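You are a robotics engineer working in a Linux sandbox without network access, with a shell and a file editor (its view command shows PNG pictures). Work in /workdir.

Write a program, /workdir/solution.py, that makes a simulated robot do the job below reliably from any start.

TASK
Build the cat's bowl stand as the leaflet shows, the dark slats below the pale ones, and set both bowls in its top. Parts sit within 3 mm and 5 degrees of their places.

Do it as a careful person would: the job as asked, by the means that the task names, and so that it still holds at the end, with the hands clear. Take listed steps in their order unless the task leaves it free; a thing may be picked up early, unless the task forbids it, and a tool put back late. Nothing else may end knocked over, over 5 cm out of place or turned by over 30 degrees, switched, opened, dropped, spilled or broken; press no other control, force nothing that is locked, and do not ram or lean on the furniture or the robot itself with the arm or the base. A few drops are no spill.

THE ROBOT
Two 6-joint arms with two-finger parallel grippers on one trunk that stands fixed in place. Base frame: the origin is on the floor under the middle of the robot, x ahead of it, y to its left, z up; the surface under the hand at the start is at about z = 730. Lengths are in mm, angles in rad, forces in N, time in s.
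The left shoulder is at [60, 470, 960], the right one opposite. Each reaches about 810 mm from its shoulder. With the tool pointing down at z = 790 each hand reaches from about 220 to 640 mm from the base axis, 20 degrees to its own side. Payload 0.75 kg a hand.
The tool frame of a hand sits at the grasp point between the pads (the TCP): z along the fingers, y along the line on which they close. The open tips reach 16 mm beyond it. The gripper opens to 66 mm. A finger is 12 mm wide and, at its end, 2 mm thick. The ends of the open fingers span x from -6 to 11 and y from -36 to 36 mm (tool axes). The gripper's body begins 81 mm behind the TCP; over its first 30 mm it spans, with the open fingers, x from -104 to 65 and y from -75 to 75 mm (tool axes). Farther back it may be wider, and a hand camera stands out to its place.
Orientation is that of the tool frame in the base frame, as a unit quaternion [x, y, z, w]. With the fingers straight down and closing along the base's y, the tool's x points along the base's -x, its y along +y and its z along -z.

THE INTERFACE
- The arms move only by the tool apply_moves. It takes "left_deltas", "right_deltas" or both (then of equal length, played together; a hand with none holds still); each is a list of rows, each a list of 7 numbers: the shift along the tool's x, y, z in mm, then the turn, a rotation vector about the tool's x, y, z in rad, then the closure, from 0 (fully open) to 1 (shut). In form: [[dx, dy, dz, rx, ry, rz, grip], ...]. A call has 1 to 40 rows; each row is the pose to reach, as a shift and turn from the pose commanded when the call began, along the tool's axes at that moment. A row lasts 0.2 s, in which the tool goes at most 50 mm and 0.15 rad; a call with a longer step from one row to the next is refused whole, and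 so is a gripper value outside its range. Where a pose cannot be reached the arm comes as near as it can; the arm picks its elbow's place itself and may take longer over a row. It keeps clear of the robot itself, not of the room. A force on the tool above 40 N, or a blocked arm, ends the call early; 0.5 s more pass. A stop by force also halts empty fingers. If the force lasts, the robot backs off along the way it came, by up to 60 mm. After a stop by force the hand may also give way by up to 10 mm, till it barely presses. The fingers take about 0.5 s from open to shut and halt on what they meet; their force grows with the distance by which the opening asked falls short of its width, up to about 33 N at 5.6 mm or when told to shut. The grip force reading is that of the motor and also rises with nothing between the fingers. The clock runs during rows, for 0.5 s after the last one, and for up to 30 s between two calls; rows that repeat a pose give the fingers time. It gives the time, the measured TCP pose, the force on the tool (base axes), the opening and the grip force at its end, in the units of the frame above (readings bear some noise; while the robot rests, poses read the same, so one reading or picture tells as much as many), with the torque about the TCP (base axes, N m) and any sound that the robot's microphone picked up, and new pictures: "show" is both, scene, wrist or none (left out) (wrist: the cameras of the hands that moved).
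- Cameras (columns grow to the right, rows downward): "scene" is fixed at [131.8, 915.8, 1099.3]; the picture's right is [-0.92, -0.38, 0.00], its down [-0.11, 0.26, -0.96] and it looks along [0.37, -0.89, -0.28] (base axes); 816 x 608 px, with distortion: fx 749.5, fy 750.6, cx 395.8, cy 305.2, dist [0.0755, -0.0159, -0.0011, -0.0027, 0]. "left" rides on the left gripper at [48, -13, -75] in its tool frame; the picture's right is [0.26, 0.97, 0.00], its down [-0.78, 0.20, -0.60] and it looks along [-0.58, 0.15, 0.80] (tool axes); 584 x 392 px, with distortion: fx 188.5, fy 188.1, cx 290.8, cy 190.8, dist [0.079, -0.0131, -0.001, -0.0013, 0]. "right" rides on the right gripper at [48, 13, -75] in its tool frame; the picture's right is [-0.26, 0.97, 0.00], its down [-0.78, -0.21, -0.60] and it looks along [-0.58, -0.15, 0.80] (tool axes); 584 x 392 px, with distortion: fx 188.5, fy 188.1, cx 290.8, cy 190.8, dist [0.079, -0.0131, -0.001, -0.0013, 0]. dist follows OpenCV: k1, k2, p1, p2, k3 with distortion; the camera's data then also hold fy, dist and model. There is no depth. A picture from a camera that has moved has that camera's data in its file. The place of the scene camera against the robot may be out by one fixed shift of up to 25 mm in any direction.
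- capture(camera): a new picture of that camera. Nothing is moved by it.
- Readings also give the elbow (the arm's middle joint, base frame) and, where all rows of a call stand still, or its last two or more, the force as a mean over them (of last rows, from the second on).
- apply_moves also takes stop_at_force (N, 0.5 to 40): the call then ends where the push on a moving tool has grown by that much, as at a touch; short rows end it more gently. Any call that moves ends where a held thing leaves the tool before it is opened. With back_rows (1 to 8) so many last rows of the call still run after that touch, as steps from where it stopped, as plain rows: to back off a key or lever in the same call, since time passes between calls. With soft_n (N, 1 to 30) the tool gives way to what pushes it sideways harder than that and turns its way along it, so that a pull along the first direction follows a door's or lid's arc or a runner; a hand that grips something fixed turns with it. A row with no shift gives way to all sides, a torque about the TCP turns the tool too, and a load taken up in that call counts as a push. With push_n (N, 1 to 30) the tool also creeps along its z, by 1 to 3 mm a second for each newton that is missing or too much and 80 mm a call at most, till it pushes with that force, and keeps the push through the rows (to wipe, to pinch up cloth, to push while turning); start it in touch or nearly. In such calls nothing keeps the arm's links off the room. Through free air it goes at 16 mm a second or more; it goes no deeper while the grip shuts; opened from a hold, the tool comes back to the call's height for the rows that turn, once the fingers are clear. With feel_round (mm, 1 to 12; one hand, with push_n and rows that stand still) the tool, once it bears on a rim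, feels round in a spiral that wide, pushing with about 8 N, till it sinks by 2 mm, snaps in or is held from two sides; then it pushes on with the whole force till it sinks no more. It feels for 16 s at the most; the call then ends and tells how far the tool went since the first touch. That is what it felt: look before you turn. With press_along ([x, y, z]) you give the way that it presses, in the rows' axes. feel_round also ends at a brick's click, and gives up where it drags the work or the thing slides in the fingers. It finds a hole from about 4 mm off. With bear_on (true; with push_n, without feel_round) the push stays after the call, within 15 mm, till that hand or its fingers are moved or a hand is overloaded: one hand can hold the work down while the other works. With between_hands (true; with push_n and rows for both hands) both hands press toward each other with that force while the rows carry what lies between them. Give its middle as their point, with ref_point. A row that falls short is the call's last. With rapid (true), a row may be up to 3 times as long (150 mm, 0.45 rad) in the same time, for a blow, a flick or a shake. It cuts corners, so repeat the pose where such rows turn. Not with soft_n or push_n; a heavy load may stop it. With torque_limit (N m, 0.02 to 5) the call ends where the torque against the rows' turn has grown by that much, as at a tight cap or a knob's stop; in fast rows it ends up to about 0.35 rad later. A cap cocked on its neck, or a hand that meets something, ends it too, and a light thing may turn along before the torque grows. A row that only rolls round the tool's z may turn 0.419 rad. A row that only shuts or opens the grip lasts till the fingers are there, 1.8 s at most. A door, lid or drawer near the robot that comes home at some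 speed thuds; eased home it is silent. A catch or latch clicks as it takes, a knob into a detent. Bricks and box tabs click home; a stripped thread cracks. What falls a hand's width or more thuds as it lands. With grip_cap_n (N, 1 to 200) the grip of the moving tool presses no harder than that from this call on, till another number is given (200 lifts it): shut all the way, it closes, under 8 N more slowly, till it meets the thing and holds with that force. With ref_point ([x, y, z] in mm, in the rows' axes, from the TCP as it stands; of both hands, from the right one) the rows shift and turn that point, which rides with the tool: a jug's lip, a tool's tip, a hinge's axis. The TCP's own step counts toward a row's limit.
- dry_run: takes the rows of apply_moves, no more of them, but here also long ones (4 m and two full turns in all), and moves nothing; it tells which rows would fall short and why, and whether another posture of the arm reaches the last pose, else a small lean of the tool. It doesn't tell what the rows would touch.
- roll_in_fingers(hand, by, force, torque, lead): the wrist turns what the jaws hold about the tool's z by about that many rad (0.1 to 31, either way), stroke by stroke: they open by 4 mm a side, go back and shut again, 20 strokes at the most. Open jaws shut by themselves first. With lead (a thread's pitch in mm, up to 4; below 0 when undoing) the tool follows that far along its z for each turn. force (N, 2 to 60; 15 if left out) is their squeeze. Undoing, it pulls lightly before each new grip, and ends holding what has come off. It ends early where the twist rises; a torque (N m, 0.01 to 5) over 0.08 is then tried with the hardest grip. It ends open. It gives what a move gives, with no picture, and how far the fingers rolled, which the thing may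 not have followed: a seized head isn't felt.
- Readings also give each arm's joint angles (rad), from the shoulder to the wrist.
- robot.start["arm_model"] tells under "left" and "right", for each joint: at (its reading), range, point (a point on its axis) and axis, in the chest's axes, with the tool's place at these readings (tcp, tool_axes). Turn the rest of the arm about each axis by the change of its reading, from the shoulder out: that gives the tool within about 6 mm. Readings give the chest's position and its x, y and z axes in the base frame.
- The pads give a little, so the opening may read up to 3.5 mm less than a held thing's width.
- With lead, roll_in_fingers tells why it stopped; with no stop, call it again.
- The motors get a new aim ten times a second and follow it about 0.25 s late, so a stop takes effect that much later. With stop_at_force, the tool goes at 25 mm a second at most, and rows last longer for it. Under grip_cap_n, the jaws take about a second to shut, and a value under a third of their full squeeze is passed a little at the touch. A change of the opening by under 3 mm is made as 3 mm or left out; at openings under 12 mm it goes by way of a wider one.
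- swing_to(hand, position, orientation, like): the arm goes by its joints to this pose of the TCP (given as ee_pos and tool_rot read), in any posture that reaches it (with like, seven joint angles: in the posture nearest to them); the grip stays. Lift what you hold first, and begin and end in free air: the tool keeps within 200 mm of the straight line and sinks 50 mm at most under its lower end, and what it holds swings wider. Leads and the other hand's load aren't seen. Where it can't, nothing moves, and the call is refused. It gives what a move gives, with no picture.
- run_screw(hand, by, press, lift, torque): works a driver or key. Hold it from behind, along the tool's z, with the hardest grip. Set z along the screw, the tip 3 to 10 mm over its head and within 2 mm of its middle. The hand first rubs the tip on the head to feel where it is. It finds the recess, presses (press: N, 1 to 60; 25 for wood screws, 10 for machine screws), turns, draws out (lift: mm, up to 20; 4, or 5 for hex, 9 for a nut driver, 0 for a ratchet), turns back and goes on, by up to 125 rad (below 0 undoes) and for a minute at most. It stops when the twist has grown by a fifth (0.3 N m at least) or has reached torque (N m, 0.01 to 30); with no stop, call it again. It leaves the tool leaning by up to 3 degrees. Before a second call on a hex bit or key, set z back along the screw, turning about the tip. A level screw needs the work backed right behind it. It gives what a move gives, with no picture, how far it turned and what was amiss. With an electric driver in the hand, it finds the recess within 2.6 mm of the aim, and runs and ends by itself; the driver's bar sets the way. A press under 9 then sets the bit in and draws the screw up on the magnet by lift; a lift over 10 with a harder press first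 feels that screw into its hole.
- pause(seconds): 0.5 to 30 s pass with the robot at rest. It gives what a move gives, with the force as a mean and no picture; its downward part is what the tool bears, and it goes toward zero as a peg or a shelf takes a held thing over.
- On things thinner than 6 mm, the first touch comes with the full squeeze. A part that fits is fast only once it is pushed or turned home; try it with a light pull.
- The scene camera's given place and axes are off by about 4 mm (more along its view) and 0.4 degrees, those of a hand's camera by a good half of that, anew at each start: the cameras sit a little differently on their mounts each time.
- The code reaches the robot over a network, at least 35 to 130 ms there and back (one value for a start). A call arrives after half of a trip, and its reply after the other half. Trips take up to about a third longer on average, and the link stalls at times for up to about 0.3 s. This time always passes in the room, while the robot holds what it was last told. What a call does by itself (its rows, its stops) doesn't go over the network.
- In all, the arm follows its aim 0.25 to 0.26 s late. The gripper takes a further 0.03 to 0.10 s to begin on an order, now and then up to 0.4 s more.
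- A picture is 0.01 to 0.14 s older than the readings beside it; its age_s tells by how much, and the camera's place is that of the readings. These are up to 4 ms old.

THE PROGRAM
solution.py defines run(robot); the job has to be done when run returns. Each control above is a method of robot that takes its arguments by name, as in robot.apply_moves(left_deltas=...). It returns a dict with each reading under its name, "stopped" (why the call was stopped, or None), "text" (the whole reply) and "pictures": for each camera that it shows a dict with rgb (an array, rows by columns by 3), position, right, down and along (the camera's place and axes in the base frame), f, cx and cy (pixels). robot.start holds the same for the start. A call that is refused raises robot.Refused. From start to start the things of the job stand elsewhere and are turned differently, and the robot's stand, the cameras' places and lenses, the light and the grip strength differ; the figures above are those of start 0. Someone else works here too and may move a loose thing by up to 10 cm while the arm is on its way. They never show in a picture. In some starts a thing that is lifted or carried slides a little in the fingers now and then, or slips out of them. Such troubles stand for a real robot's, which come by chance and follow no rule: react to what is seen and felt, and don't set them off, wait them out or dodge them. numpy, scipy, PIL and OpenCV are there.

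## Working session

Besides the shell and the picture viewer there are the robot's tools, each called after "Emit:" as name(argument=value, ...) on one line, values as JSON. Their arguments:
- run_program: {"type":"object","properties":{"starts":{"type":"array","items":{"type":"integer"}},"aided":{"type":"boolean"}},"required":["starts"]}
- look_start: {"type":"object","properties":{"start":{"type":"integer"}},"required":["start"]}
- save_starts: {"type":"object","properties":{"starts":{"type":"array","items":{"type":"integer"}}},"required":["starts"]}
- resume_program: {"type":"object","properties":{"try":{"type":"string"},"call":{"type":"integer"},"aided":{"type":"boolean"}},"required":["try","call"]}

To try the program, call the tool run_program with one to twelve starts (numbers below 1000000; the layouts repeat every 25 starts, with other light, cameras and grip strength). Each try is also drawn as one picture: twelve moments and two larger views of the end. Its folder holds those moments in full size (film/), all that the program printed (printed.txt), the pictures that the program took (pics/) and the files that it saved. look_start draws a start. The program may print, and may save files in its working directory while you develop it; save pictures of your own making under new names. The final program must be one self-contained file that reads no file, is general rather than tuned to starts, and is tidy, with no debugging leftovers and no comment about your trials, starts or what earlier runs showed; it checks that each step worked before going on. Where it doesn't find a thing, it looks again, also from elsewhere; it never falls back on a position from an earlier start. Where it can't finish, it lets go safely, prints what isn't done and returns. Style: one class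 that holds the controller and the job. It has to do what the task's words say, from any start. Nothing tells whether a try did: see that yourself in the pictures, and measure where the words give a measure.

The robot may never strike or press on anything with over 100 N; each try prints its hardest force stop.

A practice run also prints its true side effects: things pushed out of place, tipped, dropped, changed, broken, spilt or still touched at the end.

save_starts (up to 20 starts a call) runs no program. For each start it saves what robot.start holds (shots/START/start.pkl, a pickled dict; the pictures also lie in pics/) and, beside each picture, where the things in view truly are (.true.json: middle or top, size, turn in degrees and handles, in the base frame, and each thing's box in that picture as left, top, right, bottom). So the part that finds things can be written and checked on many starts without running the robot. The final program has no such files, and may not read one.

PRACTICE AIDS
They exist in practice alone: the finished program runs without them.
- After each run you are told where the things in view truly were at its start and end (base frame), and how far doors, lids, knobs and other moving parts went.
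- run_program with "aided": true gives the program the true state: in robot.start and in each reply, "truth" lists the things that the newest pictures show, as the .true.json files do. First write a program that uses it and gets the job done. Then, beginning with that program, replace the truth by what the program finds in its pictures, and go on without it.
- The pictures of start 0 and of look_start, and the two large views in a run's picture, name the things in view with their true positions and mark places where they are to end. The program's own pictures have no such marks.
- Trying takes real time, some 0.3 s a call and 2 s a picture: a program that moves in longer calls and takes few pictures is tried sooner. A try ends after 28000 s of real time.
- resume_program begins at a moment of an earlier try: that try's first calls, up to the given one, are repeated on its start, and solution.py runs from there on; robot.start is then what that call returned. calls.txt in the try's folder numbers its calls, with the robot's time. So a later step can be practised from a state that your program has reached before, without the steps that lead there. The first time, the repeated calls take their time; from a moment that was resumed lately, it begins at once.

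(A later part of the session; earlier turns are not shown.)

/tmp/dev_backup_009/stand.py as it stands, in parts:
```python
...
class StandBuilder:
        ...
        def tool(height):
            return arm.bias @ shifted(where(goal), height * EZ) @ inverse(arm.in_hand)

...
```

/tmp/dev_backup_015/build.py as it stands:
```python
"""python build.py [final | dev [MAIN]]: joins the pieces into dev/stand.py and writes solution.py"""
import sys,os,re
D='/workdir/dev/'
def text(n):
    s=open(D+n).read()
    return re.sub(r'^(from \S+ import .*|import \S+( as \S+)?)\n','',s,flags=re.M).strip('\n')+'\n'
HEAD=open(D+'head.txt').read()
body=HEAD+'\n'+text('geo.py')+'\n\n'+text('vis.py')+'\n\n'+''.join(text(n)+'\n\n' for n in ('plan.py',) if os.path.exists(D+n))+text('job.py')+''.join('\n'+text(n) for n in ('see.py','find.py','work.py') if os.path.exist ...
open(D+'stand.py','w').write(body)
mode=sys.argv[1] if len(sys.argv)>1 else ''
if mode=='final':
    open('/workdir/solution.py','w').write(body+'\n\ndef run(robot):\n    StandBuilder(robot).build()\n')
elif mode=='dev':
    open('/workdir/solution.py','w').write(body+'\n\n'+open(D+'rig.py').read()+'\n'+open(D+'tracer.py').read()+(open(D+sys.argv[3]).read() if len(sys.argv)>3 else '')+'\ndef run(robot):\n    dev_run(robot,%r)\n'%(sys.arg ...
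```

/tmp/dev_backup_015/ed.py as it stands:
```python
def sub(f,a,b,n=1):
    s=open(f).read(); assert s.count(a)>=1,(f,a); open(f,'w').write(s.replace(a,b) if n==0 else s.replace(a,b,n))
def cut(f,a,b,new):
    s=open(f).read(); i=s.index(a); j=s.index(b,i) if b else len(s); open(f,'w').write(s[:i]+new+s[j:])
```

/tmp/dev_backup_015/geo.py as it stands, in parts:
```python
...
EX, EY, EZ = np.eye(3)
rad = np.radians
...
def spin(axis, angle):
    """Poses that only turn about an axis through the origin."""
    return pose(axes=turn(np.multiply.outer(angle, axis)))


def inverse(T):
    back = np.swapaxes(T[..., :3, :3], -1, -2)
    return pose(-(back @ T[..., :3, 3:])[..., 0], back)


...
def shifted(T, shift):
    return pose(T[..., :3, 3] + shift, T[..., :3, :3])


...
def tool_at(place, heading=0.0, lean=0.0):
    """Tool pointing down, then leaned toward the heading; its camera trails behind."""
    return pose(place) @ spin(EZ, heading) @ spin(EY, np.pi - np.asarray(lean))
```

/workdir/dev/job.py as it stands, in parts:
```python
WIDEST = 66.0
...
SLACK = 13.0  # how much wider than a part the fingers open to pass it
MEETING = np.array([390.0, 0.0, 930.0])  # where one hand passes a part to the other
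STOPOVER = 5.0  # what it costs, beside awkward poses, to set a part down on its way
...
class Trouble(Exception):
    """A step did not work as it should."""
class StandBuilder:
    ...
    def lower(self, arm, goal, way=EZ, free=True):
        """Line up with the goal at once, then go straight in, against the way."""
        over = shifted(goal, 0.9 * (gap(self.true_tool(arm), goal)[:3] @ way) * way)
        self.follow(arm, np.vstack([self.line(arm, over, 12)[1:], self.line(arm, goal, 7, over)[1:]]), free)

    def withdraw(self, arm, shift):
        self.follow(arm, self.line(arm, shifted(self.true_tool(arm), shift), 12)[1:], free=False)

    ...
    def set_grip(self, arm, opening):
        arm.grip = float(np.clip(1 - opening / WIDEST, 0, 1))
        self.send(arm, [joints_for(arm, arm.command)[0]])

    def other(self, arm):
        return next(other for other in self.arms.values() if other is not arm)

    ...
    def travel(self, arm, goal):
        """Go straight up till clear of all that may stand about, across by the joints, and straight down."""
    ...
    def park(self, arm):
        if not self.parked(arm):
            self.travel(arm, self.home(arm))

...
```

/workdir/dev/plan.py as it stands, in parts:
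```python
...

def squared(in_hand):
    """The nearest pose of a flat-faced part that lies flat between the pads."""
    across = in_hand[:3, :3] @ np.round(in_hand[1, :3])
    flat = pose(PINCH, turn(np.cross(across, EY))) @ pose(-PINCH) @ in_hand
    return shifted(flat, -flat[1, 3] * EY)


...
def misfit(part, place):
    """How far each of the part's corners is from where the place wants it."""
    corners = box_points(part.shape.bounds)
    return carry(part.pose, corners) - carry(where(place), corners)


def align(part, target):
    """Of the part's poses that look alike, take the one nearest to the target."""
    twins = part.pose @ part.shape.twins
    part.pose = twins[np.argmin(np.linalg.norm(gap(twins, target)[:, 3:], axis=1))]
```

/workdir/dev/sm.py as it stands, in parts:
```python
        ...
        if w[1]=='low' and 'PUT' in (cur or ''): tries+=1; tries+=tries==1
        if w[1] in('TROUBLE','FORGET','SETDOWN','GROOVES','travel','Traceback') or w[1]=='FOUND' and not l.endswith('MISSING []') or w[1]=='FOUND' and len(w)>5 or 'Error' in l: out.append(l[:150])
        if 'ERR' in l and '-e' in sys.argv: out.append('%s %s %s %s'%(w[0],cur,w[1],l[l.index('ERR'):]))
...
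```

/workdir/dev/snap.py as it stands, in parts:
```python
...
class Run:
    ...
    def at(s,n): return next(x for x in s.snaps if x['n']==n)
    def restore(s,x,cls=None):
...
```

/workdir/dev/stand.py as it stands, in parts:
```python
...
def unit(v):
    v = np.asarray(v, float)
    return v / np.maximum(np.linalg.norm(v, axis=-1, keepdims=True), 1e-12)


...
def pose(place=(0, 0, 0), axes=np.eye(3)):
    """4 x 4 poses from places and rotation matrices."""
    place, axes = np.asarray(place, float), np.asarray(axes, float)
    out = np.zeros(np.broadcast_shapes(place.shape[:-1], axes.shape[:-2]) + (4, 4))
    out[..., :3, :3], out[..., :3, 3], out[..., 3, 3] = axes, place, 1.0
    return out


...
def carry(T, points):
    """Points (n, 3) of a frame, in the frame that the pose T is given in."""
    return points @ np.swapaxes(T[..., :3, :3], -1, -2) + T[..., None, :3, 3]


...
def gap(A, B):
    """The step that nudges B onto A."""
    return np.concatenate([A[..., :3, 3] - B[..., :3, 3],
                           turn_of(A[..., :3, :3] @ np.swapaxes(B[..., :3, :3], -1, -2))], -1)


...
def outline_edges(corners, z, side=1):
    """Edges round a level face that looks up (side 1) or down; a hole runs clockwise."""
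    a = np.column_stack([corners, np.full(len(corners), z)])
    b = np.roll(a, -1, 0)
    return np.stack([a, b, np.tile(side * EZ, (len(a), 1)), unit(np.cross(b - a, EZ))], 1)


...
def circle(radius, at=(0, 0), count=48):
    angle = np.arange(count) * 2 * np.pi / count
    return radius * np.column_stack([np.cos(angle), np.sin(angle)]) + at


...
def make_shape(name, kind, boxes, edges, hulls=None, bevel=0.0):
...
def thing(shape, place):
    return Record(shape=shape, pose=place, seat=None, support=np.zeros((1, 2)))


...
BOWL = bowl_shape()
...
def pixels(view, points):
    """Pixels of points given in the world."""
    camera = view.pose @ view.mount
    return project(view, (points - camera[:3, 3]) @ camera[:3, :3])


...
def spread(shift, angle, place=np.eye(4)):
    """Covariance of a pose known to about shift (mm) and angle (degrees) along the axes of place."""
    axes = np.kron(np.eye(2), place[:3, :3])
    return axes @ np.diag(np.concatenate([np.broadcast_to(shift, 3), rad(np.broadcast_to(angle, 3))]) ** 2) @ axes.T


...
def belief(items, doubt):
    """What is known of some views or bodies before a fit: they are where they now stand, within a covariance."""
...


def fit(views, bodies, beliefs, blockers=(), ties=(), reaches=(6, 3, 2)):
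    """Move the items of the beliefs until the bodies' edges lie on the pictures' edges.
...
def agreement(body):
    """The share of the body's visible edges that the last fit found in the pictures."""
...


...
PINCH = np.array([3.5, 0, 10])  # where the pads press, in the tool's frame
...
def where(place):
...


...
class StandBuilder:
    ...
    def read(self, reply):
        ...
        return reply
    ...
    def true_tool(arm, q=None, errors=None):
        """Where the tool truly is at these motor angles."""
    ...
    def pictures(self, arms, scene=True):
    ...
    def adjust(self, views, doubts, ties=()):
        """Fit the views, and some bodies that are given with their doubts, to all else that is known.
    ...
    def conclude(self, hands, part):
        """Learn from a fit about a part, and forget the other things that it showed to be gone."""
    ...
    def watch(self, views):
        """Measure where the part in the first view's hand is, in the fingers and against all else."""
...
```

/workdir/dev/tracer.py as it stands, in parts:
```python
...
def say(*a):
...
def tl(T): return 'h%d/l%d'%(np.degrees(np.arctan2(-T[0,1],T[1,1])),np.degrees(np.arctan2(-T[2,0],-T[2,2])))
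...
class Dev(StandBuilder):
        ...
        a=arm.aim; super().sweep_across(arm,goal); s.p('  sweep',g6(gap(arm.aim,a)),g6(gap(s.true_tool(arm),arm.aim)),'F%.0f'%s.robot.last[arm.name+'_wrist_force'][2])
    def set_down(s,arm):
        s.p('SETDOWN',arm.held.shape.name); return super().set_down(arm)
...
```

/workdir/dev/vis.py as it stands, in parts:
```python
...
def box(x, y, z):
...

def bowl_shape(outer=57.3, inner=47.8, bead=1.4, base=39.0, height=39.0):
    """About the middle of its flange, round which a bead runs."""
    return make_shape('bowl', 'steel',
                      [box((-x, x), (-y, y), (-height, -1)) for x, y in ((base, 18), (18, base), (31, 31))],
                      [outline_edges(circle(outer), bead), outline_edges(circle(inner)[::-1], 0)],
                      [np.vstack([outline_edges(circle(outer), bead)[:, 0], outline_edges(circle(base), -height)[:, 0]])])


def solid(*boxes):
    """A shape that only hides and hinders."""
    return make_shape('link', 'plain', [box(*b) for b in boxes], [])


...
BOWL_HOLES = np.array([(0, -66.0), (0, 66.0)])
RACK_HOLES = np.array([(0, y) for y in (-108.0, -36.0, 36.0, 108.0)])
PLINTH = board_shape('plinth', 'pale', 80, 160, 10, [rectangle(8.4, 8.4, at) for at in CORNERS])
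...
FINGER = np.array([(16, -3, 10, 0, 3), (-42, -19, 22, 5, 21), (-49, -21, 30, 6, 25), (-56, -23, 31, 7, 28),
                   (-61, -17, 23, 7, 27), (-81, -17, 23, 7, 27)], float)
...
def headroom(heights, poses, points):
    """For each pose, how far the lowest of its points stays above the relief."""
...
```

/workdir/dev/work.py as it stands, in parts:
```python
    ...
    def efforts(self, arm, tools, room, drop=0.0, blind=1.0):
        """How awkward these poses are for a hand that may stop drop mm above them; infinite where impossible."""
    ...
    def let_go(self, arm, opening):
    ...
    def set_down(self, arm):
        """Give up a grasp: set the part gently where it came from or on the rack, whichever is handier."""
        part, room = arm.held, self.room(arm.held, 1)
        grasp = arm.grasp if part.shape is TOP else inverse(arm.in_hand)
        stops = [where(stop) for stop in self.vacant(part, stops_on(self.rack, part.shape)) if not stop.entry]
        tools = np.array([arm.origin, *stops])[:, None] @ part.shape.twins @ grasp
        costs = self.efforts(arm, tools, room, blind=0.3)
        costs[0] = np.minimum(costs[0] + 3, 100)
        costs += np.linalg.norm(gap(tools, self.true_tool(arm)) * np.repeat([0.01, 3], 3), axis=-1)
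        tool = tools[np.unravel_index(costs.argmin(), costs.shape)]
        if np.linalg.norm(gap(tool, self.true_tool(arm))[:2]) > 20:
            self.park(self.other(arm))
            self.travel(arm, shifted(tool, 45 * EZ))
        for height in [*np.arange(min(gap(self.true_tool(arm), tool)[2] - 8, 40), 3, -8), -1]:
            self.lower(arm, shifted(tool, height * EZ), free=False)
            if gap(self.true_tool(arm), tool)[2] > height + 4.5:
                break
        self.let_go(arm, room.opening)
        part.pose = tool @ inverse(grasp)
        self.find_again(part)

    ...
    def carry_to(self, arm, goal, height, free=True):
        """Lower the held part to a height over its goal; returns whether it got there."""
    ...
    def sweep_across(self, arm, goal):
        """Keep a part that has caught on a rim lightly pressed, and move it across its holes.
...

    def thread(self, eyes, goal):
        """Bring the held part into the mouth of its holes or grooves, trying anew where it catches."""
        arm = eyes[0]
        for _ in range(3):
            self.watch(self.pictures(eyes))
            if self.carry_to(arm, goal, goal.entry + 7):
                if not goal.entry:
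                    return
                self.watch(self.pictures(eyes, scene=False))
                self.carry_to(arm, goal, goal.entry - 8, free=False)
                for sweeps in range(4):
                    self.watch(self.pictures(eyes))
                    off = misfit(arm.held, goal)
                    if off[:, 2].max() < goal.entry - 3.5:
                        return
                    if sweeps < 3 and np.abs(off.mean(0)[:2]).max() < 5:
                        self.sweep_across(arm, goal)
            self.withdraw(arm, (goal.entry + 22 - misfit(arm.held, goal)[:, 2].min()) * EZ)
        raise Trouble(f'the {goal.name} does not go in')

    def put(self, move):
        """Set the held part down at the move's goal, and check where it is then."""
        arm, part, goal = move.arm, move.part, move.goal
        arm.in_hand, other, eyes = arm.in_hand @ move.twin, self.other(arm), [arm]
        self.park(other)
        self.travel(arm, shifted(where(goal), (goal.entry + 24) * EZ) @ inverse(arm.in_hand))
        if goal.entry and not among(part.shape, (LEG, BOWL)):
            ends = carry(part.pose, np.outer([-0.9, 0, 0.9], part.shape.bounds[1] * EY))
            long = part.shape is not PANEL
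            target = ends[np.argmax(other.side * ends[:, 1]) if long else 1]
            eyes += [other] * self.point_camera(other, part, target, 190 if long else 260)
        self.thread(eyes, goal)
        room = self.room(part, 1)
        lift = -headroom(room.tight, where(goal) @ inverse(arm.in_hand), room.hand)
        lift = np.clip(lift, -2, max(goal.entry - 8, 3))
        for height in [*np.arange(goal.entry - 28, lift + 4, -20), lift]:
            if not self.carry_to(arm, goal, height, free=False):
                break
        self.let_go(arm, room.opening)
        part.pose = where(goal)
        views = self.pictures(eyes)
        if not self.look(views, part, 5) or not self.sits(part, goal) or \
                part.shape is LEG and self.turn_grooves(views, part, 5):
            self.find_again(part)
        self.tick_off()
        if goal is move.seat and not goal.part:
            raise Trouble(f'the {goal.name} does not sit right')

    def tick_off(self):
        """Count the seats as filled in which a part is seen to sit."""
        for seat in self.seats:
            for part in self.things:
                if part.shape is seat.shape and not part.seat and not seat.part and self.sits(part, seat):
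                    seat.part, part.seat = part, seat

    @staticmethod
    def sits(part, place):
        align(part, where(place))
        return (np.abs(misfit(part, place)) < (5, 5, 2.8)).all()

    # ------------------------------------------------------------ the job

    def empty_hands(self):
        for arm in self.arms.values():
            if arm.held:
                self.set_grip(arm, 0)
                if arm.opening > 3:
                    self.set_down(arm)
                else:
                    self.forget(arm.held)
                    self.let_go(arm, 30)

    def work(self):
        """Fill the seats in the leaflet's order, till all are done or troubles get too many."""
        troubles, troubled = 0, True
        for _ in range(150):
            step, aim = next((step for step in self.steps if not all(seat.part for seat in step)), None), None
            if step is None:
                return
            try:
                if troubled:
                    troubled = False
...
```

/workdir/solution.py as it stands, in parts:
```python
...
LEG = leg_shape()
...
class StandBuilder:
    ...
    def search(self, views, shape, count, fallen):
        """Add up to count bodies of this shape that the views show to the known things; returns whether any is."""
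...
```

```bash
cd /workdir/dev; cat > t43.py <<'EOF'
"""t43.py RUN...: bowls' end offsets (2-DoF fit, truth) in the frame of the pinch direction"""
from snap import *
from rig import read_log
for pat in sys.argv[1:]:
  for d in sorted(glob.glob('/workdir/runs/%s*'%pat)):
    try: r=Run(d.split('/')[-1])
    except Exception: continue
    for k,x in enumerate(r.snaps):
        if x['kind']=='look' and x['goal'] and 'bowl' in x['goal'][0] and r.snaps[k-1]['kind']=='watch':
            b0,v0,p0=r.restore(r.snaps[k-1]); a=v0[0].arm; tool=b0.true_tool(a); aim=(tool@a.in_hand)[:3,3]
            u=unit((carry(tool,PINCH[None])[0]-aim)*(1,1,0))[:2]; lean=np.degrees(np.arcsin(tool[:2,2]@[-u[1],u[0]]))
            b,views,part=r.restore(x); part.pose=where(b.goal); out=[]
            for vs in (views[:1],views):
                part.pose=where(b.goal)
                b.adjust(vs,[(part,spread((2,2,.15),(.15,.15,.01)))]); out.append(gap(part.pose,where(b.goal))[:2])
            T=[t for v in views for t in v.truth]; pl=next((t for t in T if 'plinth' in t['name']),None)
            if pl is None: tr=np.zeros(2)+np.nan
            else:
                an=np.radians((pl['yaw']+180)%180-90); R=np.array([[np.cos(an),np.sin(an)],[-np.sin(an),np.cos(an)]])
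                tr=min((R@(np.array(t['centre'])-pl['centre'])[:2]-b.goal.local[:2,3] for t in T if 'cat bowl' in t['name']),key=np.linalg.norm)
            o=out[1]
            print(d[-11:],x['goal'][0][:5],a.name[0],'u',u.round(1),'lean %3d'%lean,'hand',out[0].round(1),'both',o.round(1),'truth',tr.round(1),'radial %.1f tang %.1f |%.1f|'%(o@u,o@[-u[1],u[0]],np.linalg.norm(o)),'%.2f'%agreement(part))
EOF
python t43.py 015 016
```

```text
015_start34 right r u [-0.9 -0.5] lean   0 hand [-0.9 -2.4] both [-0.8 -2.3] truth [ 0. -2.] radial 1.8 tang 1.6 |2.4| 0.86
015_start34 left  l u [-1.  -0.3] lean   1 hand [-0.7 -0.3] both [-0.5  0. ] truth [0. 0.] radial 0.5 tang -0.2 |0.5| 0.89
015_start35 right r u [-0.3 -1. ] lean   0 hand [-1.3 -0.1] both [-1.1  0.2] truth [0. 2.] radial 0.1 tang -1.1 |1.1| 0.92
015_start36 right r u [-0.9 -0.5] lean   0 hand [ 0.5 -1.1] both [ 0.6 -1.4] truth [ 0.8 -1. ] radial 0.2 tang 1.6 |1.6| 0.83
015_start36 left  l u [-1.  -0.3] lean   1 hand [-0.3 -1.6] both [-0.5 -1.8] truth [ 1.1 -2. ] radial 1.0 tang 1.5 |1.9| 0.91
015_start37 right r u [-0.3 -1. ] lean   0 hand [-0.2  0.7] both [-0.3  0.9] truth [1. 3.] radial -0.8 tang -0.5 |1.0| 0.83
015_start37 left  l u [-0.9 -0.5] lean   1 hand [-0.4 -0.2] both [-0.6  0.1] truth [0. 2.] radial 0.4 tang -0.4 |0.6| 0.90
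015_start38 right r u [-0.9 -0.5] lean   1 hand [ 0.1 -2.1] both [ 0.2 -1.9] truth [ 0.8 -1. ] radial 0.7 tang 1.8 |1.9| 0.93
015_start38 left  l u [-1.  -0.1] lean   2 hand [ 0.2 -1.3] both [ 0.3 -1.2] truth [ 2.1 -2. ] radial -0.3 tang 1.2 |1.2| 0.91
015_start39 right r u [-0.9 -0.5] lean   0 hand [-1.1 -0.2] both [-1.1 -0.1] truth [0. 2.] radial 1.1 tang -0.4 |1.1| 0.92
015_start39 left  l u [-1.  -0.3] lean   2 hand [ 1. -1.] both [ 1.1 -0.9] truth [ 2. -1.] radial -0.8 tang 1.2 |1.4| 0.82
015_start40 right r u [-0.3 -1. ] lean   1 hand [ 0.4 -1.5] both [ 0.3 -1.6] truth [1. 0.] radial 1.4 tang 0.7 |1.6| 0.81
015_start40 left  l u [-0.9 -0.5] lean   1 hand [-1.9 -2.7] both [-2.2 -1.9] truth [-1. -1.] radial 2.8 tang 0.6 |2.9| 0.88
015_start41 right r u [-0.3 -1. ] lean   0 hand [ 0.6 -1.2] both [ 0.7 -0.9] truth [2. 1.] radial 0.7 tang 0.9 |1.2| 0.91
015_start41 left  r u [-0.7 -0.7] lean   0 hand [-1.7 -2.1] both [-1.3 -1.4] truth [-1.  1.] radial 1.9 tang 0.1 |1.9| 0.84
015_start45 right r u [-0.2 -1. ] lean   1 hand [ 0.7 -1.2] both [ 0.7 -1. ] truth [2. 0.] radial 0.8 tang 0.9 |1.2| 0.85
015_start45 left  l u [0. 1.] lean   0 hand [-0.9  0.2] both [-0.9  0.3] truth [ 0. -1.] radial 0.3 tang 0.9 |0.9| 0.94
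016_start35 right r u [-0.3 -1. ] lean   0 hand [ 1.3 -1.8] both [ 1.4 -1.5] truth [2. 0.] radial 1.0 tang 1.8 |2.1| 0.89
016_start35 left  l u [0. 1.] lean  -2 hand [-0.8 -0.6] both [-0.8 -0.5] truth [ 0. -1.] radial -0.6 tang 0.8 |1.0| 0.93
016_start42 right r u [-1.  -0.2] lean   1 hand [ 1.1 -0.3] both [ 1.1 -0.4] truth [2. 2.] radial -1.0 tang 0.6 |1.2| 0.82
016_start42 left  l u [-0.8 -0.6] lean   2 hand [-1.3 -1.1] both [-1.4 -1. ] truth [0. 1.] radial 1.7 tang 0.0 |1.7| 0.88
016_start43 right r u [-0.3 -1. ] lean   0 hand [-1.2  1.5] both [-1.  2.] truth [-1.  3.] radial -1.6 tang -1.5 |2.2| 0.90
016_start43 left  l u [-0.  1.] lean   1 hand [-2.4 -0.4] both [-2.3 -0.5] truth [-2. -1.] radial -0.5 tang 2.3 |2.3| 0.94
016_start44 right r u [-0.5 -0.9] lean   2 hand [1.1 0.4] both [1.2 0.4] truth [2. 1.] radial -0.9 tang 0.8 |1.2| 0.79
016_start44 left  l u [-0.8 -0.5] lean   1 hand [-0.5  0.6] both [-0.5  0.4] truth [1. 2.] radial 0.2 tang -0.6 |0.7| 0.92
016_start46 right r u [-1.  -0.3] lean   2 hand [ 0.4 -0.6] both [ 0.5 -0.6] truth [2. 1.] radial -0.3 tang 0.7 |0.8| 0.95
016_start46 left  l u [-0.5  0.9] lean   0 hand [1.  0.3] both [0.9 0.6] truth [2. 1.] radial 0.1 tang -1.1 |1.1| 0.84
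016_start47 right r u [-0.3 -1. ] lean   1 hand [-0.8 -0. ] both [-0.7  0.3] truth [0.1 2. ] radial -0.1 tang -0.7 |0.7| 0.84
016_start47 left  l u [0.6 0.8] lean  -3 hand [ 0.4 -1.6] both [ 0.5 -1.6] truth [0.8 0. ] radial -1.0 tang -1.3 |1.7| 0.86
016_start48 right r u [-0.3 -1. ] lean   0 hand [ 0.4 -0.2] both [ 0.4 -0.2] truth [1. 1.] radial 0.1 tang 0.4 |0.4| 0.86
016_start48 left  l u [-0.8 -0.6] lean   1 hand [-0.1  0.2] both [0.2 0.7] truth [1. 2.] radial -0.6 tang -0.5 |0.7| 0.83
016_start49 right r u [-1. -0.] lean  -1 hand [ 0.1 -2. ] both [ 0.3 -2.3] truth [2. 0.] radial -0.2 tang 2.3 |2.3| 0.85
016_start49 left  l u [-0.5  0.9] lean   0 hand [-1.1 -0.2] both [-1.1 -0.2] truth [-1.  0.] radial 0.3 tang 1.1 |1.1| 0.84
```

```bash
cd /workdir/dev; sed -n 1,85p vis.py; cat > t44.py <<'EOF'
"""t44.py: scan the bowl model's parameters against truth"""
from snap import *
import stand, itertools
S=[]
for d in sorted(glob.glob('/workdir/runs/01[56]*')):
    try: r=Run(d.split('/')[-1])
    except Exception: continue
    for k,x in enumerate(r.snaps):
        if x['kind']=='look' and x['goal'] and 'bowl' in x['goal'][0] and r.snaps[k-1]['kind']=='watch':
            b,views,part=r.restore(x); part.pose=where(b.goal)
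            b.adjust(views,[(part,spread((2,2,.15),(.15,.15,.01)))])
            T=[t for v in views for t in v.truth]; pl=next((t for t in T if 'plinth' in t['name']),None)
            an=np.radians((pl['yaw']+180)%180-90); R=np.array([[np.cos(an),np.sin(an)],[-np.sin(an),np.cos(an)]])
            tr=min((R@(np.array(t['centre'])-pl['centre'])[:2]-b.goal.local[:2,3] for t in T if 'cat bowl' in t['name']),key=np.linalg.norm)
            v=views[0]; v.arm=None
            S.append((v,[o for o in b.things if o is not part],where(b.goal),tr))
    del r
def shape(ro,zo,ri,zi):
    s=copy.copy(BOWL); t=make_shape('bowl','steel',list(BOWL.boxes),[outline_edges(circle(ro),zo),outline_edges(circle(ri)[::-1],zi)]); return t
for P in [(57.3,1.4,47.8,0),(57.3,.7,47.8,0),(57.3,0,47.8,0),(57.8,0,47.8,0),(57.8,-.7,47.8,0),(57.3,1.4,47.8,-1),(57.3,0,47.8,-1),(57.8,0,47.8,-1),(57.3,0,48.5,-1),(57.3,0,47.2,-1),(57.3,-.7,47.8,-1.5)]:
    sh=shape(*P); E=[]
    for v,others,seat,tr in S:
        p=thing(sh,seat); fit([v],[p],[belief([p],spread((2,2,.15),(.15,.15,.01)))],others,reaches=(5,3,2))
        e=gap(p.pose,seat)[:2]-tr; u=unit(((v.pose@v.mount)[:3,3]-seat[:3,3])[:2]); E.append((*e,e@u,e@[-u[1],u[0]],agreement(p)))
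    E=np.array(E); print(P,'mean',E.mean(0).round(2),'sd',E.std(0).round(2),flush=True)
EOF
python t44.py
```

```text
from types import SimpleNamespace as Record
import cv2
from scipy.spatial import cKDTree
from geo import *

# ---------------------------------------------------------------- shapes
# A shape has boxes (what it hides), hulls (what it may touch) and edges (what a camera sees
# of it). An edge is a row of its two ends and the outward normals of the faces that meet at it.


def box(x, y, z):
    return np.array([x, y, z], float).T


def outline_edges(corners, z, side=1):
    """Edges round a level face that looks up (side 1) or down; a hole runs clockwise."""
    a = np.column_stack([corners, np.full(len(corners), z)])
    b = np.roll(a, -1, 0)
    return np.stack([a, b, np.tile(side * EZ, (len(a), 1)), unit(np.cross(b - a, EZ))], 1)


def upright_edges(corners, low, high):
    ring = outline_edges(corners, low)
    return np.stack([ring[:, 0], ring[:, 0] + (high - low) * EZ, ring[:, 3], np.roll(ring[:, 3], 1, 0)], 1)


def prism_edges(corners, low, high):
    return np.concatenate([outline_edges(corners, high), outline_edges(corners, low, -1),
                           upright_edges(corners, low, high)])


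def rectangle(x, y, at=(0, 0)):
    return np.array([[x, y], [-x, y], [-x, -y], [x, -y]]) + at


def circle(radius, at=(0, 0), count=48):
    angle = np.arange(count) * 2 * np.pi / count
    return radius * np.column_stack([np.cos(angle), np.sin(angle)]) + at


def box_points(span, spacing=1e3):
    """Points on the faces of a box; its corners, if they may lie far apart."""
    grid = np.stack(np.meshgrid(*[np.linspace(a, b, int((b - a) / spacing) + 2) for a, b in span.T]), -1).reshape(-1, 3)
    return grid[(grid[:, None] == span).any((1, 2))]


def make_shape(name, kind, boxes, edges, hulls=None, bevel=0.0):
    pieces, lines = [], []
    for line, (a, b, first, second) in enumerate(np.concatenate(edges) if edges else ()):
        cuts = np.linspace(a, b, int(np.ceil(np.linalg.norm(b - a) / 32)) + 1)
        pieces += [(p, q, first, second) for p, q in zip(cuts, cuts[1:])]
        lines += [line] * (len(cuts) - 1)
    boxes = np.array(boxes)
    return Record(name=name, kind=kind, bevel=bevel, boxes=boxes, edges=np.array(pieces), lines=np.array(lines),
                  hulls=hulls or [box_points(b) for b in boxes],
                  bounds=np.array([boxes[:, 0].min(0), boxes[:, 1].max(0)]),
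                  points=np.vstack(hulls or [box_points(b, 14) for b in boxes]))


def board_shape(name, kind, x, y, z, holes=(), bevel=0.0):
    """A slab about its middle, with half sizes x, y, z and holes in its upper face."""
    return make_shape(name, kind, [box((-x, x), (-y, y), (-z, z))],
                      [prism_edges(rectangle(x, y), -z, z)] + [outline_edges(h[::-1], z) for h in holes], bevel=bevel)


def leg_shape(half=14.0, tenon=8.0, groove=4.6, body=32.0, end=47.0, chamfer=2.4):
    """Upright about its middle, with the grooves in its +x and +y faces."""
    section = np.array([(half, half), (groove, half), (groove, tenon), (-groove, tenon), (-groove, half),
                        (-half, half), (-half, -half), (half, -half), (half, -groove), (tenon, -groove),
                        (tenon, groove), (half, groove)])
    square, tip, length = rectangle(tenon, tenon), rectangle(tenon - chamfer, tenon - chamfer), (-body, body)
    edges = prism_edges(section, -body, body)
    flush = np.isclose(np.abs(edges[:, :2, :2]).max((1, 2)), tenon) & (edges[:, 0, 2] == edges[:, 1, 2])
    return make_shape('leg', 'orange',
                      [box((-half, tenon), (-half, tenon), length), box((-half, half), (-half, -groove), length),
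                       box((-half, -groove), (-half, half), length), box((groove, half), (groove, half), length),
                       box((-tenon, tenon), (-tenon, tenon), (chamfer - end, end - chamfer)),
                       box((chamfer - tenon, tenon - chamfer), (chamfer - tenon, tenon - chamfer), (-end, end))],
                      [edges[~flush], upright_edges(square, body, end - chamfer), upright_edges(square, chamfer - end, -body),
                       outline_edges(square, end - chamfer), outline_edges(square, chamfer - end, -1),
                       outline_edges(tip, end), outline_edges(tip, -end, -1)],
                      [box_points(box((-half, half), (-half, half), (z, z + 8))) for z in np.arange(-body, body, 8)] +
                      [box_points(box((-tenon, tenon), (-tenon, tenon), z)) for z in ((-end, -body), (body, end))])


(57.3, 1.4, 47.8, 0) mean [-0.94 -1.03  1.4   0.47  0.9 ] sd [0.47 1.02 0.86 0.57 0.03]
(57.3, 0.7, 47.8, 0) mean [-1.15 -1.03  1.56  0.39  0.88] sd [0.61 1.   0.94 0.55 0.05]
(57.3, 0, 47.8, 0) mean [-1.11 -1.13  1.53  0.46  0.86] sd [0.59 0.93 0.93 0.55 0.06]
(57.8, 0, 47.8, 0) mean [-0.99 -1.    1.46  0.48  0.86] sd [0.5  1.02 0.8  0.51 0.06]
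(57.8, -0.7, 47.8, 0) mean [-0.86 -1.    1.29  0.52  0.82] sd [0.46 0.93 0.79 0.52 0.06]
(57.3, 1.4, 47.8, -1) mean [-0.65 -0.92  1.01  0.47  0.88] sd [0.43 0.88 0.82 0.56 0.03]
(57.3, 0, 47.8, -1) mean [-0.57 -0.65  0.71  0.24  0.84] sd [0.46 0.82 0.83 0.62 0.05]
(57.8, 0, 47.8, -1) mean [-0.58 -0.91  0.81  0.45  0.85] sd [0.47 0.77 0.9  0.57 0.06]
(57.3, 0, 48.5, -1) mean [-0.08 -0.69  0.17  0.43  0.89] sd [0.5  0.64 0.8  0.55 0.05]
(57.3, 0, 47.2, -1) mean [-1.1  -0.57  1.1   0.07  0.73] sd [0.58 0.98 0.89 0.9  0.08]
(57.3, -0.7, 47.8, -1.5) mean [-0.4  -0.54  0.37  0.19  0.8 ] sd [0.55 0.79 0.87 0.68 0.05]
```

```bash
cd /workdir/dev; python - <<'EOF'
import re
s=open('t44.py').read()
s=re.sub(r"for P in \[.*\]:","for P in [(ro,zo,ri,zi) for ro,zo in ((57.3,1.4),(57.6,.7),(56.8,2)) for ri in (48.3,48.8,49.4) for zi in (0,-.7,-1.4)]:",s)
open('t44.py','w').write(s)
EOF
python t44.py; python - <<'EOF'
from snap import *
r=Run('016_start43'); ims=[]
for n in (514,):
    b,views,part=r.restore(r.at(n)); v=views[0]; c=pixels(v,where(b.goal)[None,:3,3])[0].astype(int)
    im=np.clip(v.rgb,0,255).astype(np.uint8)[max(c[1]-90,0):c[1]+90,c[0]-130:c[0]+130,::-1]
    cv2.imwrite('/workdir/v/a.png',cv2.resize(im,None,fx=4,fy=4,interpolation=cv2.INTER_CUBIC))
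EOF
```

```text
(57.3, 1.4, 48.3, 0) mean [-0.64 -0.99  1.02  0.52  0.92] sd [0.45 0.85 0.84 0.54 0.03]
(57.3, 1.4, 48.3, -0.7) mean [-0.48 -0.92  0.78  0.52  0.92] sd [0.44 0.76 0.82 0.53 0.02]
(57.3, 1.4, 48.3, -1.4) mean [-0.32 -0.85  0.56  0.51  0.89] sd [0.43 0.7  0.8  0.53 0.03]
(57.3, 1.4, 48.8, 0) mean [-0.4  -0.96  0.71  0.57  0.89] sd [0.46 0.74 0.82 0.57 0.04]
(57.3, 1.4, 48.8, -0.7) mean [-0.22 -0.89  0.46  0.56  0.9 ] sd [0.45 0.68 0.81 0.55 0.04]
(57.3, 1.4, 48.8, -1.4) mean [-0.09 -0.8   0.25  0.53  0.84] sd [0.44 0.63 0.78 0.54 0.04]
(57.3, 1.4, 49.4, 0) mean [-0.26 -1.08  0.56  0.77  0.73] sd [0.55 0.82 0.79 0.82 0.07]
(57.3, 1.4, 49.4, -0.7) mean [-0.07 -1.    0.35  0.75  0.73] sd [0.53 0.75 0.78 0.73 0.06]
(57.3, 1.4, 49.4, -1.4) mean [-0.16 -0.84  0.32  0.61  0.71] sd [0.54 0.65 0.79 0.58 0.05]
(57.6, 0.7, 48.3, 0) mean [-0.72 -1.    1.05  0.5   0.89] sd [0.56 0.83 0.93 0.55 0.05]
(57.6, 0.7, 48.3, -0.7) mean [-0.23 -0.83  0.45  0.5   0.91] sd [0.43 0.71 0.82 0.55 0.03]
(57.6, 0.7, 48.3, -1.4) mean [-0.06 -0.76  0.21  0.5   0.92] sd [0.45 0.67 0.81 0.54 0.02]
(57.6, 0.7, 48.8, 0) mean [-0.19 -0.86  0.41  0.52  0.87] sd [0.47 0.69 0.83 0.57 0.06]
(57.6, 0.7, 48.8, -0.7) mean [ 0.03 -0.79  0.12  0.54  0.91] sd [0.46 0.65 0.81 0.54 0.03]
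(57.6, 0.7, 48.8, -1.4) mean [ 0.17 -0.71 -0.1   0.53  0.91] sd [0.47 0.66 0.79 0.54 0.03]
(57.6, 0.7, 49.4, 0) mean [ 0.04 -0.83  0.08  0.6   0.75] sd [0.57 0.75 0.82 0.74 0.07]
(57.6, 0.7, 49.4, -0.7) mean [ 0.25 -0.81 -0.16  0.64  0.81] sd [0.54 0.71 0.8  0.67 0.07]
(57.6, 0.7, 49.4, -1.4) mean [ 0.29 -0.67 -0.34  0.58  0.83] sd [0.56 0.74 0.76 0.6  0.05]
(56.8, 2, 48.3, 0) mean [-0.94 -1.06  1.41  0.52  0.9 ] sd [0.51 0.99 0.83 0.54 0.04]
(56.8, 2, 48.3, -0.7) mean [-0.75 -0.99  1.15  0.52  0.85] sd [0.48 0.88 0.82 0.54 0.04]
(56.8, 2, 48.3, -1.4) mean [-0.48 -0.9   0.81  0.5   0.74] sd [0.43 0.77 0.8  0.53 0.05]
(56.8, 2, 48.8, 0) mean [-0.72 -1.06  1.15  0.59  0.81] sd [0.53 0.89 0.82 0.62 0.06]
(56.8, 2, 48.8, -0.7) mean [-0.41 -0.98  0.74  0.59  0.74] sd [0.52 0.75 0.85 0.59 0.05]
(56.8, 2, 48.8, -1.4) mean [-0.17 -0.86  0.36  0.51  0.71] sd [0.65 0.7  1.   0.55 0.05]
(56.8, 2, 49.4, 0) mean [-0.9  -1.25  1.38  0.78  0.63] sd [0.71 1.14 0.82 1.01 0.06]
(56.8, 2, 49.4, -0.7) mean [-0.8  -1.14  1.28  0.7   0.64] sd [0.79 0.98 0.96 0.68 0.04]
(56.8, 2, 49.4, -1.4) mean [-0.78 -0.99  1.2   0.54  0.69] sd [0.86 0.98 1.14 0.49 0.05]
```

View /workdir/v/a.png

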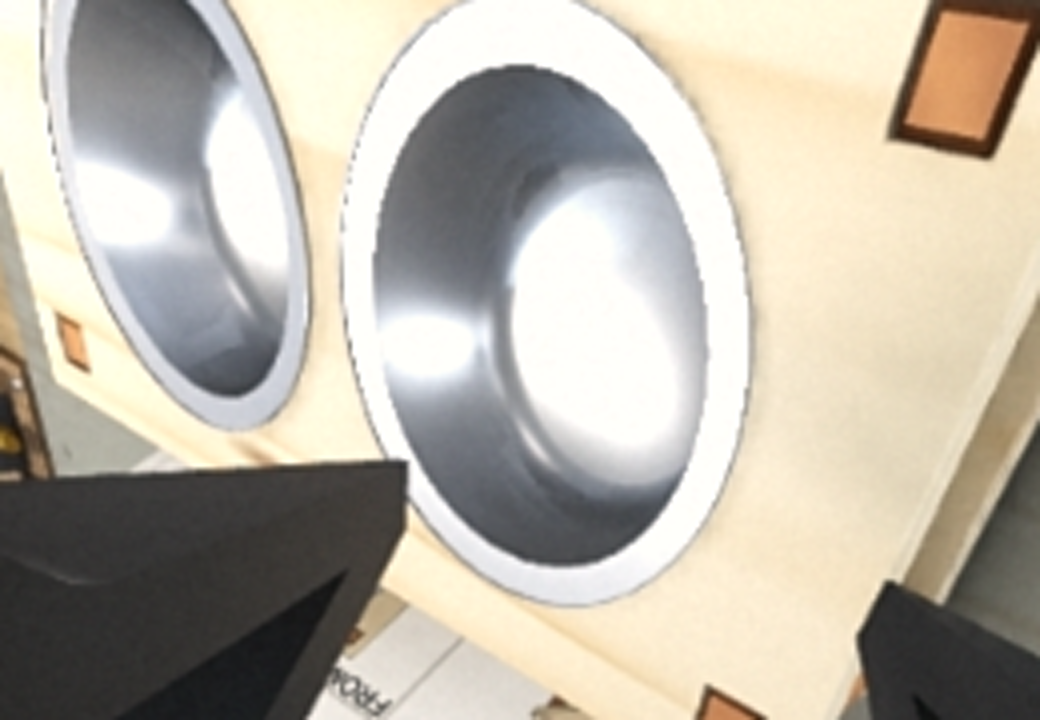

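```bash
cd /workdir/dev; cp -r /workdir/dev /tmp/dev_backup_016 2>/dev/null; grep -n "def tool_at" -A8 geo.py; grep -n "^def spread" -A10 vis.py geo.py; python - <<'EOF'
from ed import *
cut('vis.py',"def bowl_shape(","def solid(",'''def bowl_shape(outer=57.6, bead=0.7, base=39.0, height=39.0):
    """About the middle of the bead that runs round its flange."""
    rim = outline_edges(circle(outer), bead)
    return make_shape('bowl', 'steel',
                      [box((-x, x), (-y, y), (-height, -2)) for x, y in ((base, 18), (18, base), (31, 31))],
                      [rim, outline_edges(circle(BOWL_MOUTH)[::-1], -1)],
                      [np.vstack([rim[:, 0], outline_edges(circle(base), -height)[:, 0]])])


''')
sub('vis.py',"RACK_HOLES =","BOWL_MOUTH = 48.6\nRACK_HOLES =")
cut('work.py',"    def thread(self, eyes, goal):","    def put(self, move):",'''    def thread(self, eyes, goal):
        """Bring the held part into the mouth of its holes or grooves; returns whether it went in."""
        arm = eyes[0]
        self.watch(self.pictures(eyes, scene=False))
        self.carry_to(arm, goal, goal.entry - 8, free=False)
        for sweeps in range(4):
            self.watch(self.pictures(eyes))
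            if entered(arm.held, goal) or sweeps == 3 or np.abs(misfit(arm.held, goal).mean(0)[:2]).max() > 5:
                return entered(arm.held, goal)
            self.sweep_across(arm, goal)

    def insert(self, eyes, goal, room):
        """Lower the held part to its goal as far as the fingers have room, trying anew where it catches."""
        arm = eyes[0]
        for _ in range(3):
            self.watch(self.pictures(eyes))
            if self.carry_to(arm, goal, goal.entry + 7) and (not goal.entry or self.thread(eyes, goal)):
                lift = -headroom(room.tight, where(goal) @ inverse(arm.in_hand), room.hand)
                lift = np.clip(lift, -2, max(goal.entry - 8, 3))
                for height in [*np.arange(goal.entry - 28, lift + 4, -20), lift]:
                    if not self.carry_to(arm, goal, height, free=False):
                        break
                if not goal.entry or entered(arm.held, goal):
                    return
            self.withdraw(arm, (goal.entry + 22 - misfit(arm.held, goal)[:, 2].min()) * EZ)
        raise Trouble(f'the {goal.name} does not go in')

''')
cut('work.py',"        self.thread(eyes, goal)\n        room","        self.let_go(arm, room.opening)\n        part.pose = where(goal)",'''        room = self.room(part, 1)
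        self.insert(eyes, goal, room)
''')
sub('work.py',"""            raise Trouble(f'the {goal.name} does not sit right')
""","""            raise Trouble(f'the {goal.name} does not sit right')
        if part.shape is BOWL and part.seat:
            self.centre(arm, part)

    def off_centre(self, arm, bowl):
        \"\"\"The level way from a seated bowl to the middle of its hole, as this hand sees it.\"\"\"
        bowl.pose = where(bowl.seat)
        self.conclude(self.adjust(self.pictures([arm]), [(bowl, spread((2, 2, 0.15), 0.15))]), bowl)
        return gap(where(bowl.seat), bowl.pose)[:3] * (1, 1, 0)

    def centre(self, arm, bowl):
        \"\"\"Nudge a seated bowl to the middle of its hole, from inside, with the shut fingers.\"\"\"
        room, arms = self.room(bowl, 1), list(self.arms.values())
        for _ in range(3):
            off = self.off_centre(arm, bowl)
            if np.linalg.norm(off) < NUDGE:
                return
            way = unit(off)
            tools = shifted(touches(way), where(bowl.seat)[:3, 3])
            costs = np.array([self.efforts(hand, tools, room, 15, 0.3) + (hand is not arm) for hand in arms])
            costs -= 2 * tools[:, :3, 2] @ way
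            if not np.isfinite(costs.min()):
                return
            side, k = np.unravel_index(costs.argmin(), costs.shape)
            arm = arms[side]
            self.park(self.other(arm))
            self.travel(arm, shifted(tools[k], 40 * EZ - 12 * way))
            self.set_grip(arm, 0)
            if self.off_centre(arm, bowl) @ way > NUDGE / 2:
                tool = arm.bias @ shifted(touches(way)[k], where(bowl.seat)[:3, 3])
                self.lower(arm, shifted(tool, -12 * way))
                self.lower(arm, tool, -way, free=False)
                self.withdraw(arm, 40 * EZ - 20 * way)
            self.set_grip(arm, WIDEST)
""")
sub('plan.py',"def align(part, target):",'''def entered(part, place):
    return misfit(part, place)[:, 2].max() < place.entry - 3.5


def align(part, target):''')
sub('plan.py',"def squared(in_hand):",'''def touches(way, depth=9.0, slope=0.25):
    """Tool poses about a bowl's middle in which the shut fingers, at some depth, touch its wall on the way's side."""
    sections = np.linspace(*FINGER[:2], 120)
    corners = np.array([(x, y, z) for z, left, right, _, half in sections for x in (left, right) for y in (-half, half)])
    tools = tool_at((0, 0, 0), rad(np.arange(0, 360, 15))[:, None], rad(np.arange(0, 50, 5))).reshape(-1, 4, 4)
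    tools = shifted(tools, -carry(tools, corners[:4]).mean(1) - depth * EZ)
    points = carry(tools, corners)
    wall = np.where(points[..., 2] < 0, BOWL_MOUTH + slope * points[..., 2], 1e3)
    strokes = np.sqrt(wall ** 2 - (points @ np.cross(EZ, way)) ** 2) - points @ way
    return shifted(tools, np.outer(strokes.min(1) + 1, way))


def squared(in_hand):''')
sub('job.py',"MEETING =","NUDGE = 1.8  # from how far off the middle of its hole a bowl is nudged back\nMEETING =")
EOF
python build.py; python - <<'EOF'
import sys; sys.path.insert(0,'/workdir/dev')
from snap import *
for run in ('016_start43','016_start47'):
    r=Run(run); x=r.snaps[-1]; b,views,part=r.restore(x); b.tick_off()
    for bowl in [o for o in b.things if o.shape is BOWL]:
        room=b.room(bowl,1); out=[]
        for a in range(0,360,45):
            way=spin(EZ,rad(a))[:3,0]; tools=shifted(touches(way),where(bowl.seat)[:3,3])
            c=np.array([b.efforts(h,tools,room,15,.3) for h in b.arms.values()])-2*tools[:,:3,2]@way
            s_,k=np.unravel_index(c.argmin(),c.shape); out.append('%d:%s%.1f %s'%(a,'lr'[s_],c.min(),tl(tools[k])))
        print(bowl.seat.name,out)
EOF
```

```text
119:def tool_at(place, heading=0.0, lean=0.0):
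120-    """Tool pointing down, then leaned toward the heading; its camera trails behind."""
121-    return pose(place) @ spin(EZ, heading) @ spin(EY, np.pi - np.asarray(lean))
vis.py:317:def spread(shift, angle, place=np.eye(4)):
vis.py-318-    """Covariance of a pose known to about shift (mm) and angle (degrees) along the axes of place."""
vis.py-319-    axes = np.kron(np.eye(2), place[:3, :3])
vis.py-320-    return axes @ np.diag(np.concatenate([np.broadcast_to(shift, 3), rad(np.broadcast_to(angle, 3))]) ** 2) @ axes.T
vis.py-321-
vis.py-322-
vis.py-323-def leverage(lever):
vis.py-324-    """The step of a pose that hangs by the lever from a point, for each step of that point."""
vis.py-325-    slope = np.eye(6)
vis.py-326-    slope[:3, 3:] = -skew(lever)
vis.py-327-    return slope
left bowl ['0:l0.3 h0/l35', '45:l0.3 h29/l35', '90:l0.6 h45/l35', '135:l0.8 h45/l5', '180:l0.8 h-105/l9', '225:l0.4 h-105/l35', '270:l0.3 h-90/l35', '315:l0.3 h-45/l35']
right bowl ['0:r0.6 h29/l45', '45:r0.8 h45/l45', '90:r0.5 h59/l45', '135:r0.9 h75/l40', '180:r1.6 h89/l40', '225:l1.0 h-75/l45', '270:l0.8 h-59/l45', '315:r1.0 h15/l40']
left bowl ['0:l0.2 h0/l29', '45:l0.2 h45/l35', '90:l0.2 h89/l29', '135:l0.4 h105/l25', '180:l0.4 h-149/l29', '225:l0.2 h-135/l35', '270:l0.2 h-90/l35', '315:l0.2 h-45/l29']
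right bowl ['0:l0.2 h0/l35', '45:l0.3 h29/l35', '90:l0.5 h45/l25', '135:l0.6 h89/l5', '180:l0.5 h-135/l25', '225:l0.3 h-120/l35', '270:l0.2 h-90/l35', '315:l0.2 h-45/l29']
```

```bash
cd /workdir/dev; python - <<'EOF'
from ed import *
sub('work.py',"""            way = unit(off)
            tools = shifted(touches(way), where(bowl.seat)[:3, 3])
            costs = np.array([self.efforts(hand, tools, room, 15, 0.3) + (hand is not arm) for hand in arms])
""","""            way = unit(off)
            tools = touches(where(bowl.seat)[:3, 3], way)
            costs = np.array([self.efforts(hand, tools, room, 15, 0.3) + (hand is not arm) for hand in arms])
""")
sub('work.py',"tool = arm.bias @ shifted(touches(way)[k], where(bowl.seat)[:3, 3])","tool = arm.bias @ touches(where(bowl.seat)[:3, 3], way)[k]")
sub('plan.py','''def touches(way, depth=9.0, slope=0.25):
    """Tool poses about a bowl's middle in which the shut fingers, at some depth, touch its wall on the way's side."""''','''def touches(middle, way, depth=9.0, slope=0.25):
    """Tool poses in which the shut fingers reach into a bowl and touch its wall, along the way from its middle."""''')
sub('plan.py',"return shifted(tools, np.outer(strokes.min(1) + 1, way))","return shifted(tools, middle + np.outer(strokes.min(1) + 1, way))")
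sub('tracer.py',"    def set_down(s,arm):","""    def off_centre(s,arm,bowl):
        o=super().off_centre(arm,bowl); T=s.robot.last.get('truth') or []; tr=''
        if s.tp:
            R=spin(EZ,-rad((s.tp['yaw']+180)%180-90))[:2,:2]
            tr=min((R@(np.array(t['centre'])-s.tp['centre'])[:2]-bowl.seat.local[:2,3] for t in T if 'cat bowl' in t['name']),key=np.linalg.norm,default='')
        s.p('  OFF',arm.name,(-o[:2]).round(1),'truth',tr,'%.2f'%agreement(bowl),tl(s.true_tool(arm))); return o
    def set_down(s,arm):""")
EOF
cat > drop.py <<'EOF'

NUDGE=0.9
class Dev(Dev):
    """Fault injection: opens the fingers in mid-air to test the recovery from a drop."""
    def __init__(s,robot):
        super().__init__(robot)
        s.rng=np.random.default_rng(int(re.search(r'start(\d+)',os.getcwd()).group(1))+SEED)
        counts={'leg':4,'dark slat':3,'pale slat':3,'end panel':3,'top':1,'bowl':2}
        s.victims={n:s.rng.integers(counts[n]) for n in s.rng.choice(list(counts),DROPS,replace=False,p=WEIGHTS)}; s.fuse=None; s.seen={}
        say('VICTIMS',s.victims)
        plain=robot.apply_moves
        def apply_moves(**k):
            (key,rows),=k.items(); arm=s.arms[key.split('_')[0]]
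            if s.fuse is None or not arm.held or len(rows)<2: return plain(**k)
            if s.fuse>=len(rows):
                s.fuse-=len(rows); return plain(**k)
            rows=[list(r) for r in rows[:s.fuse+2]]
            for r in rows[s.fuse:]: r[6]=max(1-(arm.opening+(30 if arm.held.shape is LEG else 14))/WIDEST,0)
            s.fuse=None; plain(**{key:rows}); r=dict(plain(**{key:[[0,0,0,0,0,0,1.0]]}))
            s.p('DROPPED',arm.held.shape.name,'at',np.round(r[arm.name+'_ee_pos']),'opening',r[arm.name+'_opening'])
            r['stopped']='injected drop'; return r
        robot.apply_moves=apply_moves
    def close_on(s,move,way):
        ok=super().close_on(move,way); n=move.part.shape.name
        if ok and not hasattr(move,'meeting'):
            if s.seen.get(n,0)==s.victims.get(n): s.fuse=int(s.rng.integers(3,22))
            s.seen[n]=s.seen.get(n,0)+1
        return ok
    def insert(s,*a):
        s.fuse=None; return super().insert(*a)
import re
SEED=0; DROPS=3; WEIGHTS=[.2,.17,.17,.18,.13,.15]
EOF
python build.py dev build drop.py; python -c "import ast;ast.parse(open('/workdir/solution.py').read())"; sed -i "s/'TROUBLE','FORGET'/'TROUBLE','DROPPED','PASS','FORGET'/" sm.py
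```

```text
(no output)
```

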